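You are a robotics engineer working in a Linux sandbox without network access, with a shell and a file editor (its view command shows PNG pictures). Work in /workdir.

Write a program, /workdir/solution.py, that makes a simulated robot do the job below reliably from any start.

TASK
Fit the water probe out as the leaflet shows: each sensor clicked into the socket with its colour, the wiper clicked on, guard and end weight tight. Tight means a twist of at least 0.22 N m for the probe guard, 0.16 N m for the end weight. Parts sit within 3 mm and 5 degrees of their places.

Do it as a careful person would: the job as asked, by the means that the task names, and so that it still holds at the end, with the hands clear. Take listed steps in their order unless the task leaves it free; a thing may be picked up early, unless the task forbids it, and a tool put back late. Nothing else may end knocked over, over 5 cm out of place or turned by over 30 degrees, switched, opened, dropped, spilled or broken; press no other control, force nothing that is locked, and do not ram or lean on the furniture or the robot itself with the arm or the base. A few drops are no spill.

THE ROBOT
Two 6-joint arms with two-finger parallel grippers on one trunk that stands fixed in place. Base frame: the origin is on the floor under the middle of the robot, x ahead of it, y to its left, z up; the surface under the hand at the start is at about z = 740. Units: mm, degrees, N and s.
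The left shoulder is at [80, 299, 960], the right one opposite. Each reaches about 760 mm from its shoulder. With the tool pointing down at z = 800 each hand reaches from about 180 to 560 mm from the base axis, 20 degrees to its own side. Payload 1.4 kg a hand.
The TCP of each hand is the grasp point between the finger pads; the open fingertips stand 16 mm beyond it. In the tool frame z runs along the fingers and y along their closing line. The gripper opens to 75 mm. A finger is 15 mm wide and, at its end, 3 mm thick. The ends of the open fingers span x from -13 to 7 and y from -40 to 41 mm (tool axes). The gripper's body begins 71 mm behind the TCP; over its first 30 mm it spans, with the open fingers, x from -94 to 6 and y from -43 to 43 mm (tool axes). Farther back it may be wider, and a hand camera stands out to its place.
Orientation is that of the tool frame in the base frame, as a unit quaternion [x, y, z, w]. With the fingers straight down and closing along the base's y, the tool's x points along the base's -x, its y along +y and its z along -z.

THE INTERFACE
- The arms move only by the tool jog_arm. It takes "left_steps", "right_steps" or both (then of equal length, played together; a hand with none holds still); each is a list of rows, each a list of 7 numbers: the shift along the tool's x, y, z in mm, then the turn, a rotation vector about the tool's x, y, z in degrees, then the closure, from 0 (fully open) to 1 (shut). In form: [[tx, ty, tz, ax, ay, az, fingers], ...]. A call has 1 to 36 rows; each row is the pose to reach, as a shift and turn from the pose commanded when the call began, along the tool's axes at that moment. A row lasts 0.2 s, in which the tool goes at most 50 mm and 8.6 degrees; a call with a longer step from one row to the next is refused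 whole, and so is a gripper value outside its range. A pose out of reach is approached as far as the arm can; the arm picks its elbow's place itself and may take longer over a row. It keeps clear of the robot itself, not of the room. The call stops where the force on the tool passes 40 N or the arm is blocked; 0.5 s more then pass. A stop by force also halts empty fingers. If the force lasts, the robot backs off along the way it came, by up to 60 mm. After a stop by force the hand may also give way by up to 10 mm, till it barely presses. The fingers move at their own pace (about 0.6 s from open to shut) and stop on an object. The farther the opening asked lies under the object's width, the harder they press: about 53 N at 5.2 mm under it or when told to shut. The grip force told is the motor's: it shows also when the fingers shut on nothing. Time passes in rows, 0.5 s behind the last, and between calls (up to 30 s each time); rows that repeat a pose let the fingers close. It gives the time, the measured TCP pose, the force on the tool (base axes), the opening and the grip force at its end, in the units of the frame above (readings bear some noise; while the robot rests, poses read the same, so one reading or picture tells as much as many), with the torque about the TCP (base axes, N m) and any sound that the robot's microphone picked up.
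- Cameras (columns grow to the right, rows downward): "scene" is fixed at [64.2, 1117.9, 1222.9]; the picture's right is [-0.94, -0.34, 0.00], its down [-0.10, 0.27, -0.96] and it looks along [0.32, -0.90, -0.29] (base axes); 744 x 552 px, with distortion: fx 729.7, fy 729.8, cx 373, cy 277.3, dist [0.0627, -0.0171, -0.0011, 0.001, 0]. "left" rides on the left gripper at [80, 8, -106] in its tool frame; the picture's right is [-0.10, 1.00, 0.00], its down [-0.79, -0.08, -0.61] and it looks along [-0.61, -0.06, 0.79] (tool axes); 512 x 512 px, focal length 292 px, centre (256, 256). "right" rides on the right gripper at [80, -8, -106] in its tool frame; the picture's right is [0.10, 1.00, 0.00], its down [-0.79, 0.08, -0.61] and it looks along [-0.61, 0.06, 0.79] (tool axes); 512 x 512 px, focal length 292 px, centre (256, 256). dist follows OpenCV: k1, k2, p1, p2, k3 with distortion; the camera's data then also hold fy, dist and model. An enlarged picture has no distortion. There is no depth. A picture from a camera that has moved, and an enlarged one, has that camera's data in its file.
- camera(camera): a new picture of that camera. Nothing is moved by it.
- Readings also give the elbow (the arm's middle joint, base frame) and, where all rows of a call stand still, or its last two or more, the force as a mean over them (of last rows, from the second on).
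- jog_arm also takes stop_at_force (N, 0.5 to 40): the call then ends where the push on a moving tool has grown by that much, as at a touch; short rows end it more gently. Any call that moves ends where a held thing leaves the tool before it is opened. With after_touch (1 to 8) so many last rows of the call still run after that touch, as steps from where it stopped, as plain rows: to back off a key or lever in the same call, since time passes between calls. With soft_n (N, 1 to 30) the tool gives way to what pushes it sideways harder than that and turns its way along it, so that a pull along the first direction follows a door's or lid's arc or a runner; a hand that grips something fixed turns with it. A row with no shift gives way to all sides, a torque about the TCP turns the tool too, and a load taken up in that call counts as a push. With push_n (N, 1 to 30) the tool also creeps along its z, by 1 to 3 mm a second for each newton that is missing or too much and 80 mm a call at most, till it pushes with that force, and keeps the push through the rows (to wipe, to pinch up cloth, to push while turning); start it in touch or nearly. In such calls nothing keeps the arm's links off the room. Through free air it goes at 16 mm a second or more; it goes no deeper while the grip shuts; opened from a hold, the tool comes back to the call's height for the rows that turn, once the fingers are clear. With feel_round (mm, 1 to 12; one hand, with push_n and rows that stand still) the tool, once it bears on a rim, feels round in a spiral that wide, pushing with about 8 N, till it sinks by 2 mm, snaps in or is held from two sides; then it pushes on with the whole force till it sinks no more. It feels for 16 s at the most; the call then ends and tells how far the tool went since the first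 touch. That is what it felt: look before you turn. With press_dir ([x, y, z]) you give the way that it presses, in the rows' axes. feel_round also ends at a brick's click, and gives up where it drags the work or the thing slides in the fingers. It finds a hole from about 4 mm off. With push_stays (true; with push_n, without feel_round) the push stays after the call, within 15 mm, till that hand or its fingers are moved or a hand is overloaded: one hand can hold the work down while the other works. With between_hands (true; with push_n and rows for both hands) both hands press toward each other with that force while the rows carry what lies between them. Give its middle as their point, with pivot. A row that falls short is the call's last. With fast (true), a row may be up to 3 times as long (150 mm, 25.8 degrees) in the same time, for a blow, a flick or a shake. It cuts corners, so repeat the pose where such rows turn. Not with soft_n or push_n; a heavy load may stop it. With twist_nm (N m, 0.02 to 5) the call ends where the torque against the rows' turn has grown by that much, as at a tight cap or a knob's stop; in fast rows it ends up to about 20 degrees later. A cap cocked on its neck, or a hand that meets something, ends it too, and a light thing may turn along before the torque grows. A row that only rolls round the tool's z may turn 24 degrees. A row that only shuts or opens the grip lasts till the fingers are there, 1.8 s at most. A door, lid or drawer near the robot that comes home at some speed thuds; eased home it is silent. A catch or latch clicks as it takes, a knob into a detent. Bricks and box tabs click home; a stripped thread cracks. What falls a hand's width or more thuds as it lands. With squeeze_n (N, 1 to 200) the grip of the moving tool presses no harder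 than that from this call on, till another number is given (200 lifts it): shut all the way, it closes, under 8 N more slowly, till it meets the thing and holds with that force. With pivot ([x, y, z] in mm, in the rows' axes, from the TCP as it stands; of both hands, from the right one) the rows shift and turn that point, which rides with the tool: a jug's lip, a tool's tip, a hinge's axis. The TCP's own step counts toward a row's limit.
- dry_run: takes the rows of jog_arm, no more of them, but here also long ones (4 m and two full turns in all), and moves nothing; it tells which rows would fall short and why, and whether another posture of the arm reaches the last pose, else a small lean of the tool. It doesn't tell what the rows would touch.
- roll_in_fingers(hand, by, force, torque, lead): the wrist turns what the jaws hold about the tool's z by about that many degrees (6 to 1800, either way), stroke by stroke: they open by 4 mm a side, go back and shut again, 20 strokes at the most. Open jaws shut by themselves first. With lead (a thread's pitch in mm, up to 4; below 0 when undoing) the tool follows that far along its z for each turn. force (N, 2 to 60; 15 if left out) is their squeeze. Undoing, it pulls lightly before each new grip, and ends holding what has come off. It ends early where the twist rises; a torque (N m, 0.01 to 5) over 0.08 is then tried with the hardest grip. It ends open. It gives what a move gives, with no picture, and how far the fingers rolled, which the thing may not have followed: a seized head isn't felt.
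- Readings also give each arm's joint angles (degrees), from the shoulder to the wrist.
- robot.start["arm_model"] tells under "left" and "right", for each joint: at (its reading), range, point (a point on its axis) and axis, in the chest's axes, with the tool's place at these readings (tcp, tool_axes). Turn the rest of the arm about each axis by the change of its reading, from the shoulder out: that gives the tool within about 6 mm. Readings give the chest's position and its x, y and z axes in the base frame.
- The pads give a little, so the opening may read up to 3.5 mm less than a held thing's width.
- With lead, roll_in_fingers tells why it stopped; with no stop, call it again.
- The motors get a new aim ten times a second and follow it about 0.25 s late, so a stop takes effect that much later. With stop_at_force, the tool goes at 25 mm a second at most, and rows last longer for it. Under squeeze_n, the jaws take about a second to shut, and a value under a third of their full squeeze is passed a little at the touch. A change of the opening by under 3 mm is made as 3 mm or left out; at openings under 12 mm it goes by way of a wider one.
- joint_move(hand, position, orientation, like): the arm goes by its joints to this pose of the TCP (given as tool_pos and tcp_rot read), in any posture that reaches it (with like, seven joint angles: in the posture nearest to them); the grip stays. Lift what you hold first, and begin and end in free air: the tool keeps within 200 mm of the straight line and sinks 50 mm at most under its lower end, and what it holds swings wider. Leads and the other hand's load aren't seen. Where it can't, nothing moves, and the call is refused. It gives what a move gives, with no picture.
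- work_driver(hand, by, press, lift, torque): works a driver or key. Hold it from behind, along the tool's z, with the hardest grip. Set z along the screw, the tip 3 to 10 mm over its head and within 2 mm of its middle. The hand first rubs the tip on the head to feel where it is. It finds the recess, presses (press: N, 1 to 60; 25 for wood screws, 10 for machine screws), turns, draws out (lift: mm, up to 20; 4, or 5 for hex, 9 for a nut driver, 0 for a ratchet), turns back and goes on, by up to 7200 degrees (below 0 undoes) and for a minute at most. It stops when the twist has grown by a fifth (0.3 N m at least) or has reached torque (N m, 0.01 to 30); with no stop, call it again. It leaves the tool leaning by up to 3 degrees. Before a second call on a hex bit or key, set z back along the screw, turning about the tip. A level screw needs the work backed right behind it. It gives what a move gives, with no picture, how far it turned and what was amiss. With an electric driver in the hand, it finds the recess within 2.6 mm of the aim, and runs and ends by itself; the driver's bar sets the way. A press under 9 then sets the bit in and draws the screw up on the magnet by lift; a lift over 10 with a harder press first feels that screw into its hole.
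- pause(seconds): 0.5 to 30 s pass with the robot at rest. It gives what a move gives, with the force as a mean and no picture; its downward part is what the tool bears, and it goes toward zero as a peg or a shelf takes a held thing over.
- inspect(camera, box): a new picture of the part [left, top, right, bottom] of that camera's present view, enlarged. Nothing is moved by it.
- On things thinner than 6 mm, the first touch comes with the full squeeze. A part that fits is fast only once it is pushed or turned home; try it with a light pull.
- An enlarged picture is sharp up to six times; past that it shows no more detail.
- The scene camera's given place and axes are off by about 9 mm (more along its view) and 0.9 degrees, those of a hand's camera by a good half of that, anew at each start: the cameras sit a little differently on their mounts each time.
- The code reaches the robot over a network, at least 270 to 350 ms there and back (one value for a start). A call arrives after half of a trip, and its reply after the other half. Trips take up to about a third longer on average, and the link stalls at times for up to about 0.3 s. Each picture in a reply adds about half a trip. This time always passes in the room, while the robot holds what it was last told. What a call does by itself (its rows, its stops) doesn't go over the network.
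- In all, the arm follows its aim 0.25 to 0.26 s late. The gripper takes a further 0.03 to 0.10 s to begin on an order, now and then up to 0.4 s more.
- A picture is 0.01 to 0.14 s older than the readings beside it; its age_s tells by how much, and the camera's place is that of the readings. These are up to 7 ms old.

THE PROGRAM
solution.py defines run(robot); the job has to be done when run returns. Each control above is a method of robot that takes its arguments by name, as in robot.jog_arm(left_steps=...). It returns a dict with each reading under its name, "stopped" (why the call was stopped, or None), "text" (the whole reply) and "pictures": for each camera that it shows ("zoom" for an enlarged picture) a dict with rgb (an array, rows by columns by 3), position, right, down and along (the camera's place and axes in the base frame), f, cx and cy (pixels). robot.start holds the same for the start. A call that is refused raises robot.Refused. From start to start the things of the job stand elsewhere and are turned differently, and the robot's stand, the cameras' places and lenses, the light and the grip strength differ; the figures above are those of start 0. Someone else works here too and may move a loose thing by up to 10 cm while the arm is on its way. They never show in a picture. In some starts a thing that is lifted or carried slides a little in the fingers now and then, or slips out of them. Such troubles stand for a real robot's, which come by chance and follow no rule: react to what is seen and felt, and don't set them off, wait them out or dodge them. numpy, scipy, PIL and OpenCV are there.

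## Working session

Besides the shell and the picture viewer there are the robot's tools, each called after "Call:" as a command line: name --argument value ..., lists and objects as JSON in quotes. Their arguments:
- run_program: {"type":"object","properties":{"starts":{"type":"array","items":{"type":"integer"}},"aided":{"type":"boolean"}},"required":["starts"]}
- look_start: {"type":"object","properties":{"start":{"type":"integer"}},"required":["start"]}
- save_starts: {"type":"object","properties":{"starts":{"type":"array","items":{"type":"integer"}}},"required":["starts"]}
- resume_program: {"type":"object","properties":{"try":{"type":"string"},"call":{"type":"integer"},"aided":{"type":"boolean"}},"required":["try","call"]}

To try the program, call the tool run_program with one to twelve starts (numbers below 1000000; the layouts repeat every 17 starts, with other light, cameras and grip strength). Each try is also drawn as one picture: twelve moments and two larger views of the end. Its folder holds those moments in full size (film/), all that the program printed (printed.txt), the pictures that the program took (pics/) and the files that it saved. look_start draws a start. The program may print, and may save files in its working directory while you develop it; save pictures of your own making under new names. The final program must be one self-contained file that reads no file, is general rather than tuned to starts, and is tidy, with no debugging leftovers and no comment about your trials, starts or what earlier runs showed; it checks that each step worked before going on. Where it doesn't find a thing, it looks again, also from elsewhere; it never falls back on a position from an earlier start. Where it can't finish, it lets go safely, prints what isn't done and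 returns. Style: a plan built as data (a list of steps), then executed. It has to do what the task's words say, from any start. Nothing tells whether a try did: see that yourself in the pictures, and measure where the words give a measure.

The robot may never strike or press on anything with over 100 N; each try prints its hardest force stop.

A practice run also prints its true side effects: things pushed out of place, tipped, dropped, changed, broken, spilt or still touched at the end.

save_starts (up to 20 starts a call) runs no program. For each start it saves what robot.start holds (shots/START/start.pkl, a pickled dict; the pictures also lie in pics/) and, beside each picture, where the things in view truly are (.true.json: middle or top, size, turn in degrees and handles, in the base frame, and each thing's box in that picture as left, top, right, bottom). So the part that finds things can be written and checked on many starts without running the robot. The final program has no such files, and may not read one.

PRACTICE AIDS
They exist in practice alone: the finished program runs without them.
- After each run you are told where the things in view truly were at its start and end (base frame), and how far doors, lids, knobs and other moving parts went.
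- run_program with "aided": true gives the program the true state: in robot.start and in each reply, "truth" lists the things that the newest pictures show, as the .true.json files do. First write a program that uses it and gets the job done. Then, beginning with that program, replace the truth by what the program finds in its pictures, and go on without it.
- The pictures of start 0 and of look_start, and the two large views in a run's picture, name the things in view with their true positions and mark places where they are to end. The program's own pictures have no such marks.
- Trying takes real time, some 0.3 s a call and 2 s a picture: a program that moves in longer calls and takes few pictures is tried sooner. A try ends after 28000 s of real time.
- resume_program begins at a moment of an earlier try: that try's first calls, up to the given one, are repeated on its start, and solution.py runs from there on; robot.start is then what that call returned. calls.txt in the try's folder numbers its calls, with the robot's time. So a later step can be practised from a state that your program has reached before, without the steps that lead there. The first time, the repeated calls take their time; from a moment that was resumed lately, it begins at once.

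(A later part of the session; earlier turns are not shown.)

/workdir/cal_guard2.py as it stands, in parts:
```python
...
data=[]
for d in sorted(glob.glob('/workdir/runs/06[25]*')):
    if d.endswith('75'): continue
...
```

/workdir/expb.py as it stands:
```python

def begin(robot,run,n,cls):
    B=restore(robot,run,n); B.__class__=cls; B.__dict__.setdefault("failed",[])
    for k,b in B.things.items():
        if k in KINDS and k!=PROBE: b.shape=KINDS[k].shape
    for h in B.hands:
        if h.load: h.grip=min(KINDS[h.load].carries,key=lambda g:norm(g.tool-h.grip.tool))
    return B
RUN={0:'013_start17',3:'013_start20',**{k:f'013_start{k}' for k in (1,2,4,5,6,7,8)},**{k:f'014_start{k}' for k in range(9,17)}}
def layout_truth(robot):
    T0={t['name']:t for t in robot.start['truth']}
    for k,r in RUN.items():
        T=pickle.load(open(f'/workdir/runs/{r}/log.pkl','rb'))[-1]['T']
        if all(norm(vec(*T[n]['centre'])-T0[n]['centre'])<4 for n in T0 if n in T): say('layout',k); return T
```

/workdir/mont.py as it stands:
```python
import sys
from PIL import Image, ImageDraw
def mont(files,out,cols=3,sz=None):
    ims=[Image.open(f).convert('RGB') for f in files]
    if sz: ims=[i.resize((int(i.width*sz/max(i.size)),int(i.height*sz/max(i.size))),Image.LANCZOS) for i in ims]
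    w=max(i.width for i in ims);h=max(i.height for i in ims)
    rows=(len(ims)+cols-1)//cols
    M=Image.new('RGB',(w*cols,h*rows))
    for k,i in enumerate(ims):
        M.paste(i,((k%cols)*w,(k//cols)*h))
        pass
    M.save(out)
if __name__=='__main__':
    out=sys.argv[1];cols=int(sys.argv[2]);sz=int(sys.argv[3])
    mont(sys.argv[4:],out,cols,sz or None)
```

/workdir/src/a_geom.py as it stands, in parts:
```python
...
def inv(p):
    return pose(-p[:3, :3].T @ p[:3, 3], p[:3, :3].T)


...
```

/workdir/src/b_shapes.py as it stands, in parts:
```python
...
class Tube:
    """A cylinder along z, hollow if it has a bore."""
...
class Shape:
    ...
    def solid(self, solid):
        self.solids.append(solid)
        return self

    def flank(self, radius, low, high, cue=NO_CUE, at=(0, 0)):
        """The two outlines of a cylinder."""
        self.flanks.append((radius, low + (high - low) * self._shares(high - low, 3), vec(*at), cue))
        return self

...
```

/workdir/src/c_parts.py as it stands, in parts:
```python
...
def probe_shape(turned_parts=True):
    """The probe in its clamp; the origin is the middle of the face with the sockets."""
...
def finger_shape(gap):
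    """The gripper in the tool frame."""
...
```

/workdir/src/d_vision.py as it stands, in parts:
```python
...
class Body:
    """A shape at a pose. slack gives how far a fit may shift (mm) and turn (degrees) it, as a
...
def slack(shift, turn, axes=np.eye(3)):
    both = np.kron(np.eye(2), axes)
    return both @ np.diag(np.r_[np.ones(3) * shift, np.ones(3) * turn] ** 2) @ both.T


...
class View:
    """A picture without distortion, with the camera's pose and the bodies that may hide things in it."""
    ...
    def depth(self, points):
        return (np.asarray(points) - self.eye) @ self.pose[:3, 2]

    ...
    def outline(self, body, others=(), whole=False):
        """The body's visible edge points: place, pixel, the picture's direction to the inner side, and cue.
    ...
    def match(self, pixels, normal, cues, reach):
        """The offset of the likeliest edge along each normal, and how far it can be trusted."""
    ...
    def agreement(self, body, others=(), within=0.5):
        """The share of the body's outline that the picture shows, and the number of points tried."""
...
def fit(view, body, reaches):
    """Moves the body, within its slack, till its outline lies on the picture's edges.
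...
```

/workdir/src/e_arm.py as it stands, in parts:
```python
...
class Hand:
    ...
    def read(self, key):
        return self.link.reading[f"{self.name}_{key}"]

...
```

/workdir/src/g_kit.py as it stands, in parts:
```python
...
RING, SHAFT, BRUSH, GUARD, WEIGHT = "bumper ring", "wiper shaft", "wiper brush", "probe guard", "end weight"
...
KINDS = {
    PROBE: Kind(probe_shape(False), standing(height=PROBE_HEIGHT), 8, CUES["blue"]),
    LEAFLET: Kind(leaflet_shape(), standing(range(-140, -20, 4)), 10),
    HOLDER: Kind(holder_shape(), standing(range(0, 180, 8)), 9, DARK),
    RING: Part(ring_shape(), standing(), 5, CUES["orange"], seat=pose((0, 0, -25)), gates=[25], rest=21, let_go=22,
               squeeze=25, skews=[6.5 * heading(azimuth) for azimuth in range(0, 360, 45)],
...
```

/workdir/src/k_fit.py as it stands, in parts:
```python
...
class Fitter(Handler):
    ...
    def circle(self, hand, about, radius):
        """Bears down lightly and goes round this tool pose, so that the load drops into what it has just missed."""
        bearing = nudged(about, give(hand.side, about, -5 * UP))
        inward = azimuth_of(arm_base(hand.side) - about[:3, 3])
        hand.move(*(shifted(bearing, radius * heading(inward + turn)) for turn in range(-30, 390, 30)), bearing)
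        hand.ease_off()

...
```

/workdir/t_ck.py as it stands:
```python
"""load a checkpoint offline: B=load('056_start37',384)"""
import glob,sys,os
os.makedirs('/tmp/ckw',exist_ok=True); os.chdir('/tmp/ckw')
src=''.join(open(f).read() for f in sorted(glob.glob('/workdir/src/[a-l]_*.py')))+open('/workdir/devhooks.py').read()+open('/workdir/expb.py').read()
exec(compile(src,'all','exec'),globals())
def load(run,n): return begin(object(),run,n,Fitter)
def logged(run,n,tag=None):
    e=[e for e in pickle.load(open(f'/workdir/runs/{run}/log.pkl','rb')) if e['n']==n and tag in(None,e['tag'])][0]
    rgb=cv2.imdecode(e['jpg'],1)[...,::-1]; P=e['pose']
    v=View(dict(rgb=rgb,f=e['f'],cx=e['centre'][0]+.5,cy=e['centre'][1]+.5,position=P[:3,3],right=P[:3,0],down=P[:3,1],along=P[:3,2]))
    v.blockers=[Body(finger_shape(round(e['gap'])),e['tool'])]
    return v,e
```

```bash
cd /workdir && cat src/g_kit.py src/e_arm.py
```

```text
# ------------------------------------------------------------------ the things and how they are handled

LEAFLET, HOLDER, PROBE = "leaflet", "sensor holder", "probe"
RING, SHAFT, BRUSH, GUARD, WEIGHT = "bumper ring", "wiper shaft", "wiper brush", "probe guard", "end weight"
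SENSORS = [f"{colour} sensor" for colour in COLOURS]
PARTS = [RING, *SENSORS, SHAFT, BRUSH, GUARD, WEIGHT]
LOOSE = [HOLDER, *PARTS, LEAFLET]


def standing(azimuths=(0,), height=0):
    return [upright(UP * (TABLE + height), azimuth) for azimuth in azimuths]


def lying(radius, length, step):
    return [pointing(UP * (TABLE + radius) - length / 2 * heading(azimuth), heading(azimuth))
            for azimuth in range(0, 180, step)]


class Grip:
    """A way to hold a part: its point at this height, over the spot (x, y), lies between the pads, depth beyond
    the TCP. The fingers are raised by pitch from pointing down its axis. cost ranks the grips."""

    def __init__(self, height, pitch, opening, depth=11.5, azimuth=0, spot=(0, 0), cost=0):
        self.tool = pitched(vec(*spot, height), azimuth, pitch) @ pose((-1, 0, -depth))
        self.opening, self.cost = opening, cost


class Kind:
    """A kind of thing. rests are its poses on the table and stowed those in the holder; a search tries them
    every grain (mm), by the outline of its cue."""

    def __init__(self, shape, rests, grain, cue=None, stowed=()):
        self.shape, self.rests, self.grain, self.cue, self.stowed = shape, rests, grain, cue, stowed
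        self.middle = (shape.skin().min(0) + shape.skin().max(0)) / 2


class Part(Kind):
    """A thing to be fitted. seat is its place on the probe. On its way down it enters something narrow at each of
    the gates, below blind it hides the probe from the camera, it is let down to rest without force, and the fingers
    leave it at let_go (all in mm above the seat).
    It can be fitted with any of its grips, and carried with those of carries too. A round part may be
    held and seated at any turn about its axis. skews are the turns in which it may come to sit askew."""

    def __init__(self, *kind, seat, gates, rest, grips, carries=(), let_go=0, blind=0, squeeze=200, is_round=True,
                 skews=()):
        super().__init__(*kind)
        self.seat, self.gates, self.rest, self.let_go, self.blind = seat, gates, rest, let_go, blind
        self.grips, self.carries, self.squeeze, self.is_round = grips, [*grips, *carries], squeeze, is_round
        self.skews = [vec(0, 0, 0), *skews]
        self.spins = [upright((0, 0, 0), spin) for spin in (range(0, 360, 5) if is_round else [0])]


class Screw(Part):
    """A part that is screwed home with one of its wrenches (grips) till the twist (N m) is reached."""

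    def __init__(self, *kind, twist, wrenches, **part):
        super().__init__(*kind, **part)
        self.twist, self.wrenches = twist, wrenches


def rod(shape, length, cue, socket, height, gates):
    """A sensor or the wiper shaft. The shallow grips take it from the table."""
    deep = [Grip(height, pitch, 25, 8, cost=abs(pitch - 48) / 3) for pitch in (48, 40, 58)]
    shallow = [Grip(height - 7, pitch, 25, depth, cost=pitch / 6) for pitch, depth in ((50, 17), (60, 15.6), (72, 14))]
    across = [Grip(length / 2, way * (90 + lean), 25, 11.7 + abs(lean) / 8)
              for way in (-1, 1) for lean in (0, -20, 20, -40, 40)]
    return Part(shape, lying(6, length, 10) + standing(height=-0.8) + standing(height=25), 4, cue, standing(height=4),
                seat=pose((*socket, -12)), gates=gates, rest=1, grips=deep + shallow, carries=across)


KINDS = {
    PROBE: Kind(probe_shape(False), standing(height=PROBE_HEIGHT), 8, CUES["blue"]),
    LEAFLET: Kind(leaflet_shape(), standing(range(-140, -20, 4)), 10),
    HOLDER: Kind(holder_shape(), standing(range(0, 180, 8)), 9, DARK),
    RING: Part(ring_shape(), standing(), 5, CUES["orange"], seat=pose((0, 0, -25)), gates=[25], rest=21, let_go=22,
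               squeeze=25, skews=[6.5 * heading(azimuth) for azimuth in range(0, 360, 45)],
               grips=[Grip(11.9, pitch, 22, spot=(0, side * 27.6), cost=abs(pitch - 45) / 1.5)
                      for pitch in (45, 50, 54, 35) for side in (-1, 1)]),
    **{name: rod(sensor_shape(colour), 78, CUES[colour], SOCKETS[colour], 66, [12])
       for name, colour in zip(SENSORS, COLOURS)},
    SHAFT: rod(shaft_shape(), 102, None, (0, 0), 90, [78, 12]),
    BRUSH: Part(brush_shape(), [], 3, None, standing(range(0, 360, 15), 26), seat=upright((0, 0, 67.3), 180),
                gates=[7.8], rest=1, is_round=False, skews=[-8 * UP, 8 * UP],
                grips=[Grip(23, pitch, 34, 11, azimuth, cost=10 * (azimuth != 180))
                       for pitch in (48, 58) for azimuth in (0, -14, 14, 180)]
                + [Grip(23, pitch, 46, 11, azimuth, spot=(7, 0), cost=3)
                   for pitch in (48, 58) for azimuth in (-90, 90)]),
    GUARD: Screw(guard_shape(), lying(29, 132, 12) + standing(), 8, DARK, seat=pose((0, 0, -14)), gates=[110, 80, 14],
                 rest=6, blind=40, twist=0.22, wrenches=[Grip(15, 80, 75, 4), Grip(15, 75, 75, 5, cost=2)],
                 grips=[Grip(15, pitch, 75, depth, cost=abs(pitch - 80) / 4 + depth / 2 - 2)
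                        for pitch in (60, 70, 80, 90, 100) for depth in (4, 9)],
                 carries=[Grip(height, pitch, 75, depth, cost=depth / 2) for height in (13, 114) for depth in (4, 11)
                          for pitch in (-130, -110, -90, -75, -67, -58, -45, 50, 70, 90, 110, 130)]),
    WEIGHT: Screw(weight_shape(), standing(), 4, None, seat=pose((0, 0, 110)), gates=[8], rest=6, twist=0.16,
                  wrenches=[Grip(19, 70, 75, 8), Grip(19, 80, 75, 8, cost=1), Grip(19, 60, 75, 9, cost=2)],
                  grips=[Grip(17, pitch, 75, cost=abs(pitch - 47) / 3) for pitch in (47, 52, 40)],
                  carries=[Grip(17, pitch, 75) for pitch in (30, 15, 0)]),
}
TAMPS = [Grip(21, pitch, 54, 16) for pitch in (35, 45, 55)]

# ------------------------------------------------------------------ arms

UPPER_ARM, FOREARM, WRIST_LINK = 264.0, 252.2, 74.0
WRIST_IN_TOOL = vec(-44, 0, -166)
STIFFNESS = vec(6, 6.9, 6, 0.35, 0.25, 0.16)
OFFSET_SPREAD = vec(0.3, 0.8, 1, 2.5, 2.5, 2.5, 10, 10)


def arm_base(side):
    return vec(60, 300 * side, 960)


def arm_posture(side, tools, offsets=np.zeros(6)):
    """For each tool pose, how many degrees the joints keep from their limits (below 0: out of reach),
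    and the places of shoulder, elbow, wrist pitch joint and wrist."""
    def dot(a, b):
        return (a * b).sum(1)

    tools = np.reshape(tools, (-1, 4, 4))
    wrist, fingers = tools[:, :3, :3] @ WRIST_IN_TOOL + tools[:, :3, 3], tools[:, :3, 2]
    out = (wrist - arm_base(side)) * (1, 1, 0)
    out /= np.linalg.norm(out, axis=1, keepdims=True)
    across = np.cross(UP, out)
    yaw = np.arcsin(dot(fingers, across).clip(-0.9999, 0.9999))
    link = (fingers - np.sin(yaw)[:, None] * across) / np.cos(yaw)[:, None]
    level_x = np.cross(across, link)
    roll = np.arctan2(dot(np.cross(level_x, tools[:, :3, 0]), fingers), dot(level_x, tools[:, :3, 0]))
    shoulder, joint = arm_base(side) + 20 * out, wrist - WRIST_LINK * link
    span, rise = dot(joint - shoulder, out), (joint - shoulder)[:, 2]
    cosine = (span ** 2 + rise ** 2 - UPPER_ARM ** 2 - FOREARM ** 2) / (2 * UPPER_ARM * FOREARM)
    bend = np.arccos(cosine.clip(-1, 1))
    lean = np.arctan2(span, rise) - np.arctan2(FOREARM * np.sin(bend), UPPER_ARM + FOREARM * np.cos(bend))
    elbow = shoulder + UPPER_ARM * (out * np.sin(lean)[:, None] + UP * np.cos(lean)[:, None])
    pitch = np.arctan2(dot(link, out), link[:, 2]) - lean - bend
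    azimuth, lean, bend, pitch, yaw, roll = np.degrees([np.arctan2(out[:, 1], out[:, 0]), lean, bend, pitch, yaw, roll])
    spare = np.array([120 - abs(azimuth), lean + 45, np.minimum(bend - 12, 157 - bend),
                      88 - abs(wrap(pitch - 13.76)), 80 - abs(yaw), 118 - abs(roll)]) - abs(offsets[:6, None])
    return np.minimum(spare.min(0), 1000 * (1 - cosine) - 12), (shoulder, elbow, joint, wrist)


def joint_lines(side, tool):
    """A point on each joint's axis, and the axes, from the shoulder out."""
    shoulder, elbow, joint, wrist = (place[0] for place in arm_posture(side, tool)[1])
    across = unit(np.cross(UP, shoulder - arm_base(side)))
    return (np.array([arm_base(side), shoulder, elbow, joint, wrist, wrist]),
            np.array([UP, across, across, across, np.cross(unit(wrist - joint), across), tool[:3, 2]]))


def jacobian(side, tool, point):
    """How a point that rides with the tool shifts (mm) and turns (degrees) for a degree of each joint."""
    places, axes = joint_lines(side, tool)
    return np.hstack([np.radians(np.cross(axes, point - places)), axes]).T


def give(side, tool, force):
    """How the command has to lead the tool (shift and turn) for the soft joints to push with this force."""
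    moves = jacobian(side, tool, tool[:3, 3])
    return moves @ (np.degrees(moves[:3].T @ force) / 1000 / STIFFNESS)


class Trouble(Exception):
    """A step did not work out."""


class Hand:
    """One arm with its gripper and camera. offsets are what the joints and the base's x and y truly have more
    than they read; mount corrects the camera's place on the fingers; aim is the commanded pose; load names what the
    fingers hold, held is its pose in the tool frame and width the opening that it left them."""

    def __init__(self, link, name):
        self.link, self.name, self.side = link, name, 1 if name == "left" else -1
        self.closure, self.mount, self.offsets = 0.0, np.eye(4), np.zeros(8)
        self.aim, self.sightings = self.tool, []
        self.load, self.held, self.grip, self.origin, self.width = None, None, None, None, 0

    def read(self, key):
        return self.link.reading[f"{self.name}_{key}"]

    @property
    def tool_as_read(self):
        return pose(self.read("tool_pos"), Rotation.from_quat(self.read("tcp_rot")).as_matrix())

    @property
    def tool(self):
        return self.truly(self.tool_as_read)

    def truly(self, tool):
        for place, axis, offset in reversed([*zip(*joint_lines(self.side, tool), self.offsets)]):
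            tool = turned(tool, offset * axis, place)
        return shifted(tool, (*self.offsets[6:], 0))

    def as_read(self, tool):
        read = tool
        for _ in range(3):
            read = read @ inv(self.truly(read)) @ tool
        return read

    @property
    def gap(self):
        return self.read("finger_gap")

    @property
    def force(self):
        return vec(*self.read("wrist_force"))

    @property
    def load_pose(self):
        return self.tool @ self.held

    def height_over(self, seat):
        return (inv(seat) @ self.load_pose)[2, 3]

    def off(self, seat):
        """How far the load is beside its seat's axis, at its foot or its middle, and how far above the seat."""
        foot, middle = apply(inv(seat) @ self.load_pose, [(0, 0, 0), KINDS[self.load].middle * UP])
        return max(norm(foot[:2]), norm(middle[:2]) - 2), foot[2]

    def twist_about(self, point):
        """The torque (N m) on the tool about the vertical through the point."""
        return self.read("wrist_torque")[2] + np.cross(self.tool[:3, 3] - point, self.force)[2] / 1000

    def send(self, path, **options):
        """One call through these commanded poses. Returns why it ended short, or None."""
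        back = inv(self.as_read(self.aim))
        steps = [back @ self.as_read(goal) for goal in path]
        rows = [[float(x) for x in (*step[:3, 3], *rotvec_of(step), self.closure)] for step in steps]
        reply = self.link.call("jog_arm", **{f"{self.name}_steps": rows}, **options)
        stopped = reply["stopped"] or ("out of reach" if "out of reach" in reply["text"] else None)
        self.aim = self.tool if stopped else path[-1]
        if self.load and self.gap < 0.6 * self.width:
            name, self.load = self.load, None
            raise Trouble(f"the {name} slipped out of the fingers")
        return stopped

    def move(self, *goals, stride=30, turn=7, rest=0, **options):
        """Takes the command through these poses."""
        path = [step for a, b in zip((self.aim, *goals), goals) for step in line_of(a, b, stride, turn)]
        path += path[-1:] * rest
        for first in range(0, len(path), 36):
            stopped = self.send(path[first:first + 36], **options)
            if stopped:
                return stopped
        return None

    def go(self, *goals, **options):
        """Takes the unloaded tool through these poses, making up for how it trails the command."""
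        self.aim = self.tool
        return self.move(*goals, **options)

    def ease_off(self):
        """Takes the command back to the tool, which then barely presses."""
        self.move(shifted(self.tool, -1.5 * UP), stride=10)

    def set_gap(self, gap, **options):
        self.closure = float(np.clip(1 - gap / 75, 0, 1))
        return self.move(self.aim, rest=1, **options)

    def view(self, around, border=8):
        """A picture from this hand, enlarged to the given points."""
        return self.placed(self.link.zoom(self.name, self.lens(), around, border))

    def wide_view(self):
        """The half of the picture that the fingers leave free, at twice the detail."""
        width, height = (int(x) for x in self.lens().size)
        halves = [self.link.call("inspect", camera=self.name, box=[left, 0, left + width // 2, height // 2])
                  ["pictures"]["zoom"] for left in (0, width // 2)]
        left, right = (half["rgb"].astype(float) for half in halves)
        gain = np.median((left[:, -2:] + 1) / (right[:, :2] + 1), axis=(0, 1))
        return self.placed(View({**halves[0], "rgb": np.hstack([left, right * gain]).clip(0, 255)}))

    def placed(self, view):
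        lens = self.lens()
        view.pose, view.blockers = lens.pose, lens.blockers
        return view

    def lens(self, tool=None):
        """The start picture's camera, put where the camera is now or would be at this tool pose."""
        view, tool = copy.copy(self.link.first_views[self.name]), self.tool if tool is None else tool
        view.pose = tool @ self.mount @ self.link.first_mounts[self.name]
        view.blockers = [Body(finger_shape(round(self.gap)), tool)]
        return view

    def measure_mount(self):
        """Corrects the camera's place by where it sees the fingers. Returns the agreement."""
        view = self.view(apply(self.tool, [(0, y, z) for y in (-48, 48) for z in (-35, 25)]))
        view.blockers = []
        fingers = Body(finger_shape(self.gap), self.tool, slack(8, 0.3))
        score = settle(view, fingers, 16, depths=(-18, -12, -6, 0, 6, 12, 18))
        if score > 0.6:
            self.mount = inv(fingers.pose) @ self.tool @ self.mount
        return score


class Link:
    """The robot's interface, with its latest readings."""

    def __init__(self, robot):
        self.robot, self.reading, self.sounds = robot, robot.start, ""
        self.first_views = {name: View(picture) for name, picture in robot.start["pictures"].items()}
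        self.hands = [Hand(self, name) for name in ("left", "right")]
        self.first_mounts = {hand.name: inv(hand.tool) @ self.first_views[hand.name].pose for hand in self.hands}

    def call(self, control, **arguments):
        reply = getattr(self.robot, control)(**arguments)
        if "left_tool_pos" in reply:
            self.reading = reply
            self.sounds += str(reply.get("heard", ""))
        return reply

    def heard_click(self):
        """Whether a catch was heard to take, and not to pop open since."""
        return any(sound in self.sounds.rpartition("pop")[2] for sound in ("snap", "click"))

    def heard_pop(self):
        return "pop" in self.sounds and not self.heard_click()

    def reconcile(self, hand, seen):
        """Takes one more sighting of the fixed, upright probe and finds the joint offsets that make all
        sightings agree. Returns the probe's pose."""
        hand.sightings.append((hand.tool_as_read, inv(hand.tool) @ seen))
        probe = upright((*seen[:2, 3], TABLE + PROBE_HEIGHT), azimuth_of(seen[:3, 0]))
        for _ in range(3):
            rows, errors = [], []
            for k, one in enumerate(self.hands):
                for read, relative in one.sightings:
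                    at, row = one.truly(read) @ relative, np.zeros((6, 19))
                    row[:, 8 * k:8 * k + 8] = np.hstack([jacobian(one.side, one.truly(read), at[:3, 3]), np.eye(6, 2)])
                    row[[0, 1, 5], [16, 17, 18]] = -1
                    weight = np.repeat([1, 4], 3) / (0.5 + norm(relative[:3, 3]) / 200)
                    rows.append(weight[:, None] * row)
                    errors.append(weight * np.r_[at[:3, 3] - probe[:3, 3], rotvec_of(at @ inv(probe))])
                rows.append(np.eye(19)[8 * k:8 * k + 8] / OFFSET_SPREAD[:, None])
                errors.append(one.offsets / OFFSET_SPREAD)
            change = np.linalg.lstsq(np.vstack(rows), -np.concatenate(errors), rcond=None)[0]
            probe = nudged(probe, vec(change[16], change[17], 0, 0, 0, change[18]))
            for k, one in enumerate(self.hands):
                one.offsets = one.offsets + change[8 * k:8 * k + 8]
        for one in self.hands:
            one.aim = one.tool
        return probe

    def zoom(self, camera, lens, around, border):
        pixels = lens.project(around).reshape(-1, 2)
        low, high = (np.clip(end, 0, lens.size) for end in (pixels.min(0) - border, pixels.max(0) + border))
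        half = lens.size / 2 * np.clip(((high - low) / lens.size).max(), 1 / 6, 1)
        middle = np.clip((low + high) / 2, half, lens.size - half)
        window = [int(round(x)) for x in (*(middle - half), *(middle + half))]
        return View(self.call("inspect", camera=camera, box=window)["pictures"]["zoom"])
```

```bash
cd /workdir && cat > t_sw3.py <<'E'
exec(open("/workdir/t_ck.py").read())
def make(p):
    R,r0,z0,rn,zn,bore,zb,h1,h2,rt,zt,bore2,L=p
    s=Shape().solid(Tube(R-.02,1,h1-.3,bore=25)).solid(Tube(R-.6,0.3,100,bore=25)).solid(Tube(R-.02,h2+.3,L-1,bore=22)).solid(Tube(R-.6,100,L-.3,bore=22))
    s.flank(R,1,25).flank(R,101,131)
    s.circle(r0,z0,facing=-1).circle(rn,zn,facing=1).circle(bore,zb).circle(R,h1).circle(R,h2).circle(rt,zt).circle(bore2,L)
    return s
new=make([28.87,28.67,.6,28.87,-1,25,0,25.4,100,28.87,132.6,21,131.8])
def show(v,b,out):
    im=(255*(v.rgb/255.)**0.5).astype(np.uint8); im=cv2.resize(im,None,fx=1.4,fy=1.4,interpolation=cv2.INTER_CUBIC)
    points,pixels,normal,cues=v.outline(b); reach=max(1.2,0.5*v.f/np.median(v.depth(points)))
    off,trust=v.match(pixels,normal,cues,1.5*reach); ok=(abs(off)<reach)&(trust>0.2)
    for p,o,t in zip(pixels,ok,trust): cv2.circle(im,(int((p[0]+.5)*1.4*8),int((p[1]+.5)*1.4*8)),7,((0,255,0) if t>0.6 else (255,255,0)) if o else (255,0,0),-1,cv2.LINE_AA,3)
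    cv2.imwrite(out,im[...,::-1]); print(reach,ok.mean())
for k,run in enumerate(['065_start68','065_start73']):
    L=[e for e in pickle.load(open(f'/workdir/runs/{run}/log.pkl','rb')) if e['tag']=='load' and e['name']==GUARD]
    e=L[0 if k==0 else 3]; v,e=logged(run,e['n'],'load'); b=Body(new,e['poses'][0],slack(1,1)); fit(v,b,(1,.6,.4)); show(v,b,f'/workdir/tmp/g{k}.png')
E
python3 t_sw3.py && python3 mont.py tmp/m.png 2 716 tmp/g0.png tmp/g1.png
```

```text
2.218149442610868 0.85546875
1.4247387393641737 0.5576208178438662
```

View /workdir/tmp/m.png

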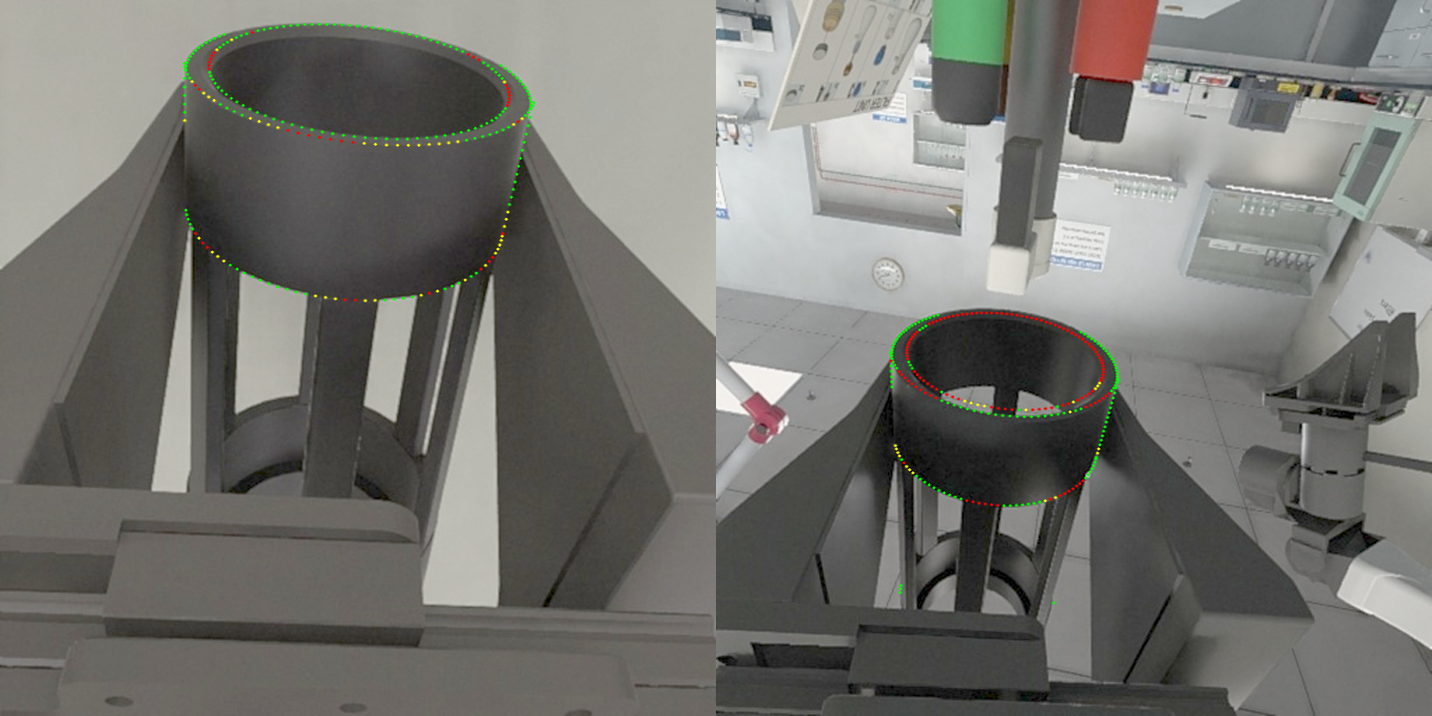

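```bash
cd /workdir && cat src/f_room.py && sed -n 1,75p src/h_look.py
```

```text
# ------------------------------------------------------------------ moving among the things


def hand_balls(gap):
    """Balls (x, y, z, radius) in the tool frame that cover the fingers, the gripper and its camera."""
    balls = []
    for z in (16, 10, 3, -4, -12, -22, -34, -48, -62):
        depth, thickness = 13 + 0.87 * (16 - z), np.interp(-z, (-16, 9, 62), (2.8, 6.8, 28))
        balls += [(x, side * (gap / 2 + y), z, 0) for x in np.linspace(6, 6 - depth, 3 + int(depth / 30))
                  for y in (0, thickness) for side in (-1, 1)]
    balls += [(x, y, z, 8) for x in np.linspace(2, -90, 5) for y in np.linspace(-42, 42, 5) for z in (-68, -98)]
    balls += [(x, 0, -132 + 0.2 * x, 13) for x in (10, 30, 50)]
    balls += [(x, y, z, 9) for x, z in ((95, -123), (82, -109), (70, -120)) for y in (-20, 20)]
    return np.array(balls + [(84, 0, -111, 13), (-44, 0, -130, 42), (-44, 0, -166, 46)], float)


def trunk_shape():
    """The robot's own platform with the feet of its arms."""
    shape = Shape().solid(box((-150, 175), (-460, 460), (810, 893)))
    return shape.solid(Tube(60, 893, 1060, (60, 300))).solid(Tube(60, 893, 1060, (60, -300)))


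class Room:
    """What stands where, by name."""

    def __init__(self, things):
        self.things = things

    def others(self, *names):
        return [body for name, body in self.things.items() if name not in names]

    def but(self, *names):
        return Room({name: body for name, body in self.things.items() if name not in names})

    def plus(self, name, body):
        return Room({**self.things, name: body})

    def screened(self, point, eyes):
        """For each eye, whether something stands in or close to its line of sight to the point."""
        return np.any([body.shape.hides(apply(inv(body.pose), point), apply(inv(body.pose), eyes), 5)
                       for body in self.things.values()], axis=0)

    def clearance(self, hand, tools, gap, load=None):
        """For each tool pose: how far arm, hand and load (points in the tool frame) keep from the things,
        how far from the table, and the joints' spare degrees."""
        tools = np.reshape(tools, (-1, 4, 4))
        spare, (_, elbow, joint, wrist) = arm_posture(hand.side, tools, hand.offsets)
        balls = hand_balls(gap)
        if load is not None:
            balls = np.vstack([balls, np.column_stack([load, np.zeros(len(load))])])
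        forearm = [joint + share * (elbow - joint) for share in (0, 0.2, 0.4, 0.6)]
        arm = np.stack([(wrist + joint) / 2, *forearm], axis=1)
        points = np.hstack([balls[:, :3] @ tools[:, :3, :3].transpose(0, 2, 1) + tools[:, None, :3, 3], arm])
        radii = np.r_[balls[:, 3], np.full(arm.shape[1], 46)]
        room = np.full(points.shape[:2], 99.0)
        for body in self.things.values():
            skin = apply(body.pose, body.shape.skin())
            near = ((points > skin.min(0) - 80) & (points < skin.max(0) + 80)).all(2) & (spare > 0)[:, None]
            if near.any():
                room[near] = np.minimum(room[near], body.shape.distance(apply(inv(body.pose), points[near])))
        return (room - radii).min(1), (points[..., 2] - radii).min(1) - TABLE, spare

    def ease(self, hand, tools, gap, load=None):
        """How comfortable each tool pose is; below 0 it cannot be taken."""
        room, height, spare = self.clearance(hand, tools, gap, load)
        worst = np.min([room - 1, height - 0.5, spare - 3], axis=0)
        comfort = np.minimum(3 * np.minimum(room, 6) + 0.5 * np.minimum(spare, 25), 1.5 * spare)
        return np.where(worst < 0, worst, comfort)

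    def route(self, hand, goal, gap, load=None, margin=16):
        """Poses that lead the tool to the goal in straight lines, or None. Away from their ends the lines keep this
        margin (mm) from the things."""
        ends = [hand.tool, goal]
        ways_out = [(30, 0, 0), (70, 0, 0), (130, 0, 0), (20, 60, 0), (80, 80, 0), (160, 90, 0),
                    (40, 60, 75), (40, 60, -75)]
        nodes = ends + [shifted(end, lift * UP + back * heading(azimuth_of(arm_base(hand.side) - end[:3, 3]) + aside))
                        for end in ends for lift, back, aside in ways_out]
        nodes += [pitched(arm_base(hand.side) + out * heading(azimuth) + rise * UP, azimuth, pitch)
                  for azimuth in range(-60, 61, 30) for out, rise, pitch in ((300, -30, 20), (320, 110, 50))]
        room, height, spare = self.clearance(hand, nodes, gap, load)
        room = np.minimum(np.minimum(room, height), margin)
        usable = (room > room[:2].min() - 0.5) & (spare > 3)
        usable[:2] = True
        length = np.array([[norm(a[:3, 3] - b[:3, 3]) + 2 * norm(rotvec_of(a @ inv(b))) + 20 for b in nodes]
                           for a in nodes]) * np.outer(usable, usable)
        checked = set()
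        while True:
            before = dijkstra(length, indices=1, return_predecessors=True)[1]
            chain = [0]
            while chain[-1] > 1 or len(chain) == 1:
                chain.append(before[chain[-1]])
            if chain[-1] < 0:
                return None
            for a, b in set(zip(chain, chain[1:])) - checked:
                path = line_of(nodes[a], nodes[b], 8, 3)
                ways = np.linalg.norm(np.array(path)[:, None, :3, 3] - np.array(nodes)[[a, b], :3, 3], axis=2)
                needed = np.minimum((room[[a, b]] + 0.2 * (ways - 40).clip(0)).min(1), margin) - 1.5
                free, above, slack_left = self.clearance(hand, path, gap, load)
                if (np.minimum(free, above) < needed).any() or slack_left.min() < min(2, spare[a] - 1, spare[b] - 1):
                    length[a, b] = length[b, a] = 0
                checked.add((a, b))
            if all(length[a, b] for a, b in zip(chain, chain[1:])):
                return [nodes[k] for k in chain[1:]]


# ------------------------------------------------------------------ finding the things

def lookout(hand, turn, out=210, pitch=25):
    """A pose from which the hand's camera overlooks the table, turned outward by so many degrees."""
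    return pitched(arm_base(hand.side) + out * heading(turn * hand.side) + 115 * UP, turn * hand.side, pitch)


def around(body, margin=0):
    skin = apply(body.pose, body.shape.skin())
    return np.vstack([skin + margin * way for way in (*np.eye(3), *-np.eye(3))])


def levelled(at, middle):
    """The pose turned about its middle till its axis is upright or level, whichever is nearer."""
    axis = np.sign(at[2, 2]) * UP if abs(at[2, 2]) > 0.7 else unit(at[:3, 2] * (1, 1, 0))
    return turned(at, swing(at[:3, 2], axis), apply(at, middle))


def shows_sockets(view, at):
    """Whether the picture shows all sockets of a probe at this pose, and their colours suit no other turn of it."""
    rings = view.project(apply(at, [[vec(*spot, 0) + 6.3 * heading(azimuth) for azimuth in range(0, 360, 30)]
                                    for spot in SOCKETS.values()]))
    tones = np.median(sample(view.tone, rings), axis=1)
    tints = tones / tones.mean(1, keepdims=True)
    cues = np.array([CUES[colour] for colour in SOCKETS])
    this, *others = (((tints - tints.mean(0)) * np.roll(cues, turns, axis=0)).sum() for turns in range(4))
    return view.contains(rings).all() and this > max(others) + 0.2


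class Bench:
    """The two hands and what they know of the bench."""

    def __init__(self, robot):
        self.link, self.room = Link(robot), Room({"trunk": Body(trunk_shape(), pose())})
        self.hands, self.things, self.fitted, self.failed = self.link.hands, self.room.things, [], []

    def miss(self, name):
        """Takes the thing off the list of what stands where. Returns its last pose."""
        return self.things.pop(name).pose

    def is_on_table(self, name):
        thing = self.things[name]
        return apply(thing.pose, thing.shape.skin())[:, 2].min() < TABLE + 3 and (
            name not in (*SENSORS, SHAFT) or thing.pose[2, 2] < 0.5)

    def travel(self, hand, goal, **options):
        """Takes the tool to the goal by a free way, after parking the other hand."""
        for other in self.hands:
            if other is not hand and norm(other.tool[:3, 3] - lookout(other, 50)[:3, 3]) > 20:
                self.drive(other, lookout(other, 50))
        self.drive(hand, goal, **options)

    def drive(self, hand, goal, **options):
        load = None if hand.load is None else apply(hand.held, KINDS[hand.load].shape.skin())
        for _ in range(3):
            gap = max(hand.gap, 75 * (1 - hand.closure))
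            route = self.room.route(hand, goal, gap, load) or self.room.route(hand, goal, gap, load, margin=7)
            if route is None:
                raise Trouble(f"the {hand.name} hand finds no free way")
            if not hand.go(*route, **options):
                return
        raise Trouble(f"the {hand.name} arm is held up")

    def overviews(self):
        """Pictures of the table from one lookout after another."""
        left, right = self.hands
        for hand, *place in ((left, -35), (left, 0), (right, -35), (right, 0), (right, -25, 370, 33),
                             (left, -25, 370, 33), (left, 35), (left, 10, 370, 33), (right, 10, 370, 33),
                             (right, 30), (right, -55, 330, 33), (left, -55, 330, 33)):
            self.travel(hand, lookout(hand, *place))
            yield hand, hand.wide_view()

    def sight_probe(self, hand, radius, depths=(0,)):
```

```bash
cd /workdir && cat src/i_plan.py
```

```text
# ------------------------------------------------------------------ choosing hands and grips

HANDY = 10


class Choice:
    """A hand, a grip and the tool pose that takes it, with how comfortable that is and where it is to lead."""

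    def __init__(self, ease, hand, grip, tool, goal=None):
        self.ease, self.hand, self.grip, self.tool, self.goal = ease, hand, grip, tool, goal


def backed(tools, back, lift):
    """Tool poses drawn back along the level part of the fingers, and lifted."""
    tools = np.array(tools)
    tools[..., :3, 3] += lift * UP - back * tools[..., :3, 2] * (1, 1, 0)
    return tools


def best_of(choices, failed=()):
    """The most comfortable choice. A hand and grip count less for each time that they are listed as failed."""
    return max((choice for choice in choices if choice.ease > 0), default=None,
               key=lambda choice: choice.ease * 0.6 ** failed.count((choice.hand, choice.grip)))


def holding(room, hand, name, at, grip, lifts=(30, 60), in_sight=True, near=None):
    """The best way for this hand to hold the part with this grip at a pose, and to go up from there, turned little
    from the tool pose near. The arm is stiffest where the fingers point straight away from its base."""
    part, room = KINDS[name], room.but(name)
    tools = np.array([at @ spin @ grip.tool for spin in part.spins])
    tools = tools[(arm_posture(hand.side, tools, hand.offsets)[0] > 3) & (abs(tools[:, 2, 1]) < 0.6)]
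    if near is not None:
        tools = tools[tools[:, :3, 1] @ near[:3, 1] > np.cos(np.radians(14))] if KINDS[name].is_round else tools
    if not len(tools):
        return Choice(-99, hand, grip, None)
    ease = room.plus(name, Body(part.shape, at)).ease(hand, tools, grip.opening)
    for lift in lifts:
        free = ease > 0
        if free.any():
            ease[free] = np.minimum(ease[free], room.ease(hand, backed(tools[free], 0, lift), grip.opening))
    share = 1 - abs(tools[:, 2, 1]) - 0.3 * abs(tools[:, :3, 1] @ unit((at[:3, 3] - arm_base(hand.side)) * (1, 1, 0)))
    if in_sight:
        eyes = backed(tools, 25, 25) @ vec(80, 8 * hand.side, -106, 1)
        share *= np.where(room.screened(apply(at, part.middle) + 4 * UP, eyes[:, :3]), 0.3, 1)
    ease = np.where(ease > 0, ease * share, ease + share - 1)
    return Choice(ease.max(), hand, grip, tools[ease.argmax()])


def seating(room, hand, name, grip):
    part = KINDS[name]
    lowest = room.things[PROBE].pose @ part.seat @ pose((0, 0, part.let_go))
    return holding(room, hand, name, lowest, grip, (part.gates[0] / 2, part.gates[0] + 20), False)


def picks(room, hands, name, at, seatings):
    """The ways to take the part from this pose that also let it be fitted. seatings caches the latter."""
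    for hand in hands:
        for grip in KINDS[name].grips:
            if (hand, grip) not in seatings:
                seatings[hand, grip] = seating(room, hand, name, grip).ease
            if seatings[hand, grip] > 0:
                choice = holding(room, hand, name, at, grip)
                low, high = sorted((choice.ease, seatings[hand, grip]))
                choice.ease = low * (0.8 + high / 120) * (1 - grip.cost / 30)
                yield choice


def free_places(room, name, at, is_bare):
    """Poses on bare table in which the part keeps clear of the other things, the handiest first,
    each with the effort of getting there."""
    part, others = KINDS[name], room.others(name)
    middle = apply(at, part.middle)
    turns = range(-180, 180, 30) if not part.is_round or at[2, 2] < 0.5 else [0]
    moves = [(norm((x, y)) / 30 + abs(turn) / 60, vec(x, y, 0), turn)
             for x in range(-300, 101, 50) for y in range(-250, 251, 50) for turn in turns]
    for effort, shift, turn in sorted(moves, key=lambda move: move[0]):
        place = shifted(turned(at, turn * UP, middle), shift)
        skin = apply(place, part.shape.skin())
        if is_bare(skin).all() and all(body.shape.distance(apply(inv(body.pose), skin)).min() > 30 for body in others):
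            yield place, effort


def stagings(room, hands, name, at, is_bare, seatings):
    """Ways to carry the part to a pose on the table from which it can be taken to be fitted."""
    carries = [holding(room, hand, name, at, grip) for hand in hands for grip in KINDS[name].carries]
    carries = sorted((carry for carry in carries if carry.ease > 0), key=lambda carry: carry.grip.cost - carry.ease)
    for place, effort in free_places(room, name, at, is_bare) if carries else ():
        onward = best_of(picks(room, hands, name, place, seatings))
        if onward is None or onward.ease < HANDY:
            continue
        for carry in carries[:12]:
            tools = [shifted(place @ inv(at) @ carry.tool, lift * UP) for lift in (0, 30, 60)]
            ease = min(room.but(name).ease(carry.hand, tools, carry.grip.opening).min(), carry.ease, 1.4 * onward.ease)
            if ease > 0:
                yield Choice(ease * (1 - (carry.grip.cost + effort) / 50), carry.hand, carry.grip, carry.tool, place)


def sweeps(room, hands, name, working):
    """The ways to screw the part home: each with the tool pose at which a stroke begins, and the stroke's angle."""
    part, home = KINDS[name], room.things[PROBE].pose @ KINDS[name].seat
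    room, seat = room.plus(name, Body(part.shape, home)), home[:3, 3]
    for hand in hands:
        for grip in part.wrenches:
            ahead = azimuth_of(seat - arm_base(hand.side))
            tools = np.array([upright(seat, ahead + turn) @ grip.tool for turn in range(55, -56, -5)])
            ease = room.ease(hand, tools, 75)
            for least in (16, 6):
                edges = np.flatnonzero(np.diff(np.r_[0, ease > least, 0]))
                for first, end in zip(edges[::2], edges[1::2]):
                    angle = 5 * (end - 1 - first)
                    merit = angle - 90 + 4 * least - 5 * grip.cost + 15 * (hand is working)
                    yield Choice(merit, hand, grip, tools[first], angle)
```

```bash
cd /workdir && cat > cal_guard3.py <<'E'
exec(open("/workdir/t_ck.py").read())
data=[]
for d in sorted(glob.glob('/workdir/runs/06[25]*')):
    if d.endswith('75'): continue
    LL=[e for e in pickle.load(open(d+'/log.pkl','rb')) if e['name']==GUARD and e['tag'] in('load','look','gauge')]
    loads=[e for e in LL if e['tag']=='load']; looks=[e for e in LL if e['tag']=='look']; gs=[e for e in LL if e['tag']=='gauge']
    for e in [loads[0],loads[-3],loads[-1],looks[-2],gs[-1]]:
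        rgb=cv2.imdecode(e['jpg'],1)[...,::-1]; P=e['pose']
        v=View(dict(rgb=rgb,f=e['f'],cx=e['centre'][0]+.5,cy=e['centre'][1]+.5,position=P[:3,3],right=P[:3,0],down=P[:3,1],along=P[:3,2]))
        v.blockers=[Body(finger_shape(round(e['gap'])),e['tool'])]
        if v.agreement(Body(KINDS[GUARD].shape,e['poses'][0]))[0]>0.5: data.append([v,e['poses'][0],e['tag'],e['poses'][0]])
print(len(data))
names='R zf zn bn zbn bf zbf h1 h2 zt bore2 L'.split()
def make(p):
    R,zf,zn,bn,zbn,bf,zbf,h1,h2,zt,bore2,L=p
    s=Shape().solid(Tube(R,max(zf,zn,zbn,zbf),h1,bore=max(bn,bf))).solid(Tube(R-.3,h1,h2,bore=25)).solid(Tube(R,h2,min(zt,L),bore=max(bore2,22)))
    s.flank(R,1,25).flank(R,101,131)
    s.circle(R,zf,facing=-1).circle(R,zn,facing=1).circle(bn,zbn,facing=1).circle(bf,zbf,facing=-1).circle(R,h1).circle(R,h2).circle(R,zt).circle(bore2,L)
    return s
def score(p,keep=False,s=None):
    s=s or make(p); out=[]
    for d in data:
        b=Body(s,d[1],slack(1,1)); fit(d[0],b,(1,0.6,0.4))
        pts,px,n,c=d[0].outline(b)
        if len(pts)<20: return 0
        reach=max(1.2,0.5*d[0].f/np.median(d[0].depth(pts)))
        off,tr=d[0].match(px,n,c,2*reach); out.append(np.mean(tr*np.exp(-(off/reach)**2)))
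        if keep: d[1]=b.pose; out[-1]=(out[-1],d[0].agreement(b)[0],['load','look','gauge'].index(d[2]),(inv(d[3])@b.pose)[2,3])
    return np.array(out) if keep else np.mean(out)
def rep(o): return [(t,np.percentile(o[o[:,2]==k,1],[0,10,50]).round(2).tolist(),o[o[:,2]==k,3].mean().round(2)) for k,t in enumerate(['load','look','gauge'])]
print('old',rep(score(None,True,KINDS[GUARD].shape)))
p=np.array([28.87,.4,-.6,24.6,0,24.6,0,25.4,100,132.4,21,132.]); best=score(p); print(best)
for step in (0.6,0.4,0.4,0.2):
    for k in range(1,len(p)):
        for sg in (-1,1):
            while True:
                q=p.copy(); q[k]+=sg*step; s=score(q)
                if s>best+2e-4: p,best=q,s
                else: break
    o=score(p,keep=True); best=score(p)
    print(step,round(best,3),dict(zip(names,p.round(2).tolist())),rep(o),flush=True)
E
time timeout 560 python3 cal_guard3.py
```

```text
83Traceback (most recent call last):
  File "/workdir/cal_guard3.py", line 31, in <module>
    print('old',rep(score(None,True,KINDS[GUARD].shape)))
                ~~~^^^^^^^^^^^^^^^^^^^^^^^^^^^^^^^^^^^^^
  File "/workdir/cal_guard3.py", line 30, in rep
    def rep(o): return [(t,np.percentile(o[o[:,2]==k,1],[0,10,50]).round(2).tolist(),o[o[:,2]==k,3].mean().round(2)) for k,t in enumerate(['load','look','gauge'])]
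                           ~~~~~~~~~~~~~^^^^^^^^^^^^^^^^^^^^^^^^^^
    return _quantile_unchecked(
        a, q, axis, out, overwrite_input, method, keepdims, weights)
    return _ureduce(a,
                    func=_quantile_ureduce_func,
    ...<5 lines>...
                    overwrite_input=overwrite_input,
                    method=method)
    r = func(a, **kwargs)
    result = _quantile(arr,
                       quantiles=q,
    ...<2 lines>...
                       out=out,
                       weights=wgt)
    slices_having_nans = np.isnan(arr[-1, ...])
                                  ~~~^^^^^^^^^
IndexError: index -1 is out of bounds for axis 0 with size 0

real	0m2.382s
user	0m2.035s
sys	0m0.430s
```

```bash
cd /workdir && python3 - <<'E'
s=open('cal_guard3.py').read()
s=s.replace("    LL=[e for e in pickle.load(open(d+'/log.pkl','rb')) if","    ALL=pickle.load(open(d+'/log.pkl','rb'))\n    LL=[e for e in ALL if")
s=s.replace("        if v.agreement(","        if e['tag']=='gauge':\n            pr=[x for x in ALL if x['tag']=='probe' and x['n']<=e['n']][-1]['poses'][0]; v.blockers+=[Body(probe_shape(),pr),Body(KINDS[RING].shape,pr@KINDS[RING].seat)]\n        if v.agreement(")
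open('cal_guard3.py','w').write(s)
E
time timeout 560 python3 cal_guard3.py 2>&1 | tail -8 | cut -c1-420
```

```text
104
old [('load', [0.51, 0.52, 0.58], np.float64(-0.01)), ('look', [0.71, 0.72, 0.8], np.float64(0.0)), ('gauge', [0.78, 0.83, 0.85], np.float64(-0.13))]
0
0.6 0.621 {'R': 28.87, 'zf': 0.4, 'zn': -0.6, 'bn': 24.6, 'zbn': 0.0, 'bf': 25.8, 'zbf': -0.6, 'h1': 25.4, 'h2': 100.0, 'zt': 132.4, 'bore2': 21.0, 'L': 132.0} [('load', [0.57, 0.6, 0.7], np.float64(-0.3)), ('look', [0.81, 0.84, 0.91], np.float64(-0.26)), ('gauge', [0.81, 0.83, 0.86], np.float64(0.39))]
0.4 0.641 {'R': 28.87, 'zf': 0.0, 'zn': -0.6, 'bn': 25.4, 'zbn': 0.0, 'bf': 26.2, 'zbf': -0.6, 'h1': 25.4, 'h2': 100.0, 'zt': 132.4, 'bore2': 21.0, 'L': 132.0} [('load', [0.62, 0.65, 0.73], np.float64(-0.02)), ('look', [0.83, 0.87, 0.91], np.float64(0.09)), ('gauge', [0.8, 0.83, 0.85], np.float64(0.42))]
0.4 0.641 {'R': 28.87, 'zf': 0.0, 'zn': -0.6, 'bn': 25.4, 'zbn': 0.0, 'bf': 26.2, 'zbf': -0.6, 'h1': 25.4, 'h2': 100.0, 'zt': 132.4, 'bore2': 21.0, 'L': 131.6} [('load', [0.62, 0.65, 0.72], np.float64(-0.01)), ('look', [0.83, 0.87, 0.91], np.float64(0.1)), ('gauge', [0.8, 0.83, 0.86], np.float64(0.43))]
0.2 0.643 {'R': 28.87, 'zf': 0.0, 'zn': -0.4, 'bn': 25.4, 'zbn': 0.0, 'bf': 26.0, 'zbf': -0.8, 'h1': 25.4, 'h2': 100.0, 'zt': 132.4, 'bore2': 21.0, 'L': 131.6} [('load', [0.62, 0.64, 0.73], np.float64(-0.05)), ('look', [0.86, 0.89, 0.92], np.float64(0.09)), ('gauge', [0.8, 0.82, 0.85], np.float64(0.44))]
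real	1m27.316s
user	1m27.091s
sys	0m0.376s
```

```bash
cd /workdir && python3 - <<'E'
s=open('cal_guard3.py').read()
s=s[:s.index("p=np.array([28.87,.4")]+'''
def simple(bore,h1,h2,top,b2,L,z0=0):
    shape = Shape().solid(Tube(28.87, z0, h2, bore=bore)).solid(Tube(28.87, h2, L, bore=b2))
    for low, high in ((z0, h1), (h2, top)):
        shape.flank(28.87, low + 1, high - 1).circle(28.87, low, inner=(-1, 1)).circle(28.87, high, inner=(-1, -1))
    return shape.circle(bore, z0).circle(b2, L)
for a in [(25,26,100,132,21,132),(25.5,26,100,132,21,132),(26,26,100,132,21,132),(25.5,25.7,100.3,132.5,21,132),(26,25.7,100.3,132.5,21,132),(26.4,25.7,100.3,132.5,21,132),(24.5,25.7,100.3,132.5,21,132),(24,25.7,100.3,132.5,21,132)]:
    for d in data: d[1]=d[3]
    score(None,True,simple(*a)); print(a,rep(score(None,True,simple(*a))))
'''
open('cal_guard4.py','w').write(s)
E
python3 cal_guard4.py 2>&1 | tail -9 | sed 's/np.float64//g' | cut -c1-250
```

```text
old [('load', [0.51, 0.52, 0.58], (-0.01)), ('look', [0.71, 0.72, 0.8], (0.0)), ('gauge', [0.78, 0.83, 0.85], (-0.13))]
Traceback (most recent call last):
  File "/workdir/cal_guard4.py", line 43, in <module>
    score(None,True,simple(*a)); print(a,rep(score(None,True,simple(*a))))
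                                         ~~~^^^^^^^^^^^^^^^^^^^^^^^^^^^^^
  File "/workdir/cal_guard4.py", line 33, in rep
    def rep(o): return [(t,np.percentile(o[o[:,2]==k,1],[0,10,50]).round(2).tolist(),o[o[:,2]==k,3].mean().round(2)) for k,t in enumerate(['load','look','gauge'])]
                                           ~^^^^^
TypeError: 'int' object is not subscriptable
```

```bash
cd /workdir && sed -i 's/        if len(pts)<20: return 0/        if len(pts)<20: print("few",d[2],len(pts)); continue/' cal_guard4.py && python3 cal_guard4.py 2>&1 | tail -29 | sed 's/np.float64//g' | cut -c1-250
```

```text
104
old [('load', [0.51, 0.52, 0.58], (-0.01)), ('look', [0.71, 0.72, 0.8], (0.0)), ('gauge', [0.78, 0.83, 0.85], (-0.13))]
few load 0
few load 0
(25, 26, 100, 132, 21, 132) [('load', [0.51, 0.52, 0.58], (-0.01)), ('look', [0.71, 0.72, 0.8], (0.0)), ('gauge', [0.79, 0.83, 0.85], (-0.15))]
few load 0
few load 0
(25.5, 26, 100, 132, 21, 132) [('load', [0.52, 0.56, 0.63], (-0.01)), ('look', [0.78, 0.81, 0.82], (-0.0)), ('gauge', [0.79, 0.83, 0.85], (-0.15))]
few load 0
few load 0
(26, 26, 100, 132, 21, 132) [('load', [0.58, 0.62, 0.7], (-0.03)), ('look', [0.81, 0.84, 0.88], (-0.03)), ('gauge', [0.79, 0.83, 0.85], (-0.15))]
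few load 0
few load 0
(25.5, 25.7, 100.3, 132.5, 21, 132) [('load', [0.51, 0.57, 0.63], (-0.08)), ('look', [0.78, 0.81, 0.83], (0.02)), ('gauge', [0.79, 0.82, 0.85], (0.15))]
few load 0
few load 0
(26, 25.7, 100.3, 132.5, 21, 132) [('load', [0.58, 0.63, 0.7], (-0.13)), ('look', [0.8, 0.83, 0.89], (-0.02)), ('gauge', [0.79, 0.82, 0.85], (0.15))]
few load 0
few load 0
(26.4, 25.7, 100.3, 132.5, 21, 132) [('load', [0.59, 0.63, 0.71], (-0.14)), ('look', [0.79, 0.83, 0.89], (-0.03)), ('gauge', [0.79, 0.82, 0.85], (0.15))]
few load 0
few load 0
(24.5, 25.7, 100.3, 132.5, 21, 132) [('load', [0.51, 0.53, 0.59], (-0.09)), ('look', [0.7, 0.72, 0.79], (0.08)), ('gauge', [0.79, 0.82, 0.85], (0.15))]
few load 0
few load 0
(24, 25.7, 100.3, 132.5, 21, 132) [('load', [0.54, 0.55, 0.6], (-0.12)), ('look', [0.72, 0.73, 0.79], (0.09)), ('gauge', [0.79, 0.82, 0.85], (0.15))]
```

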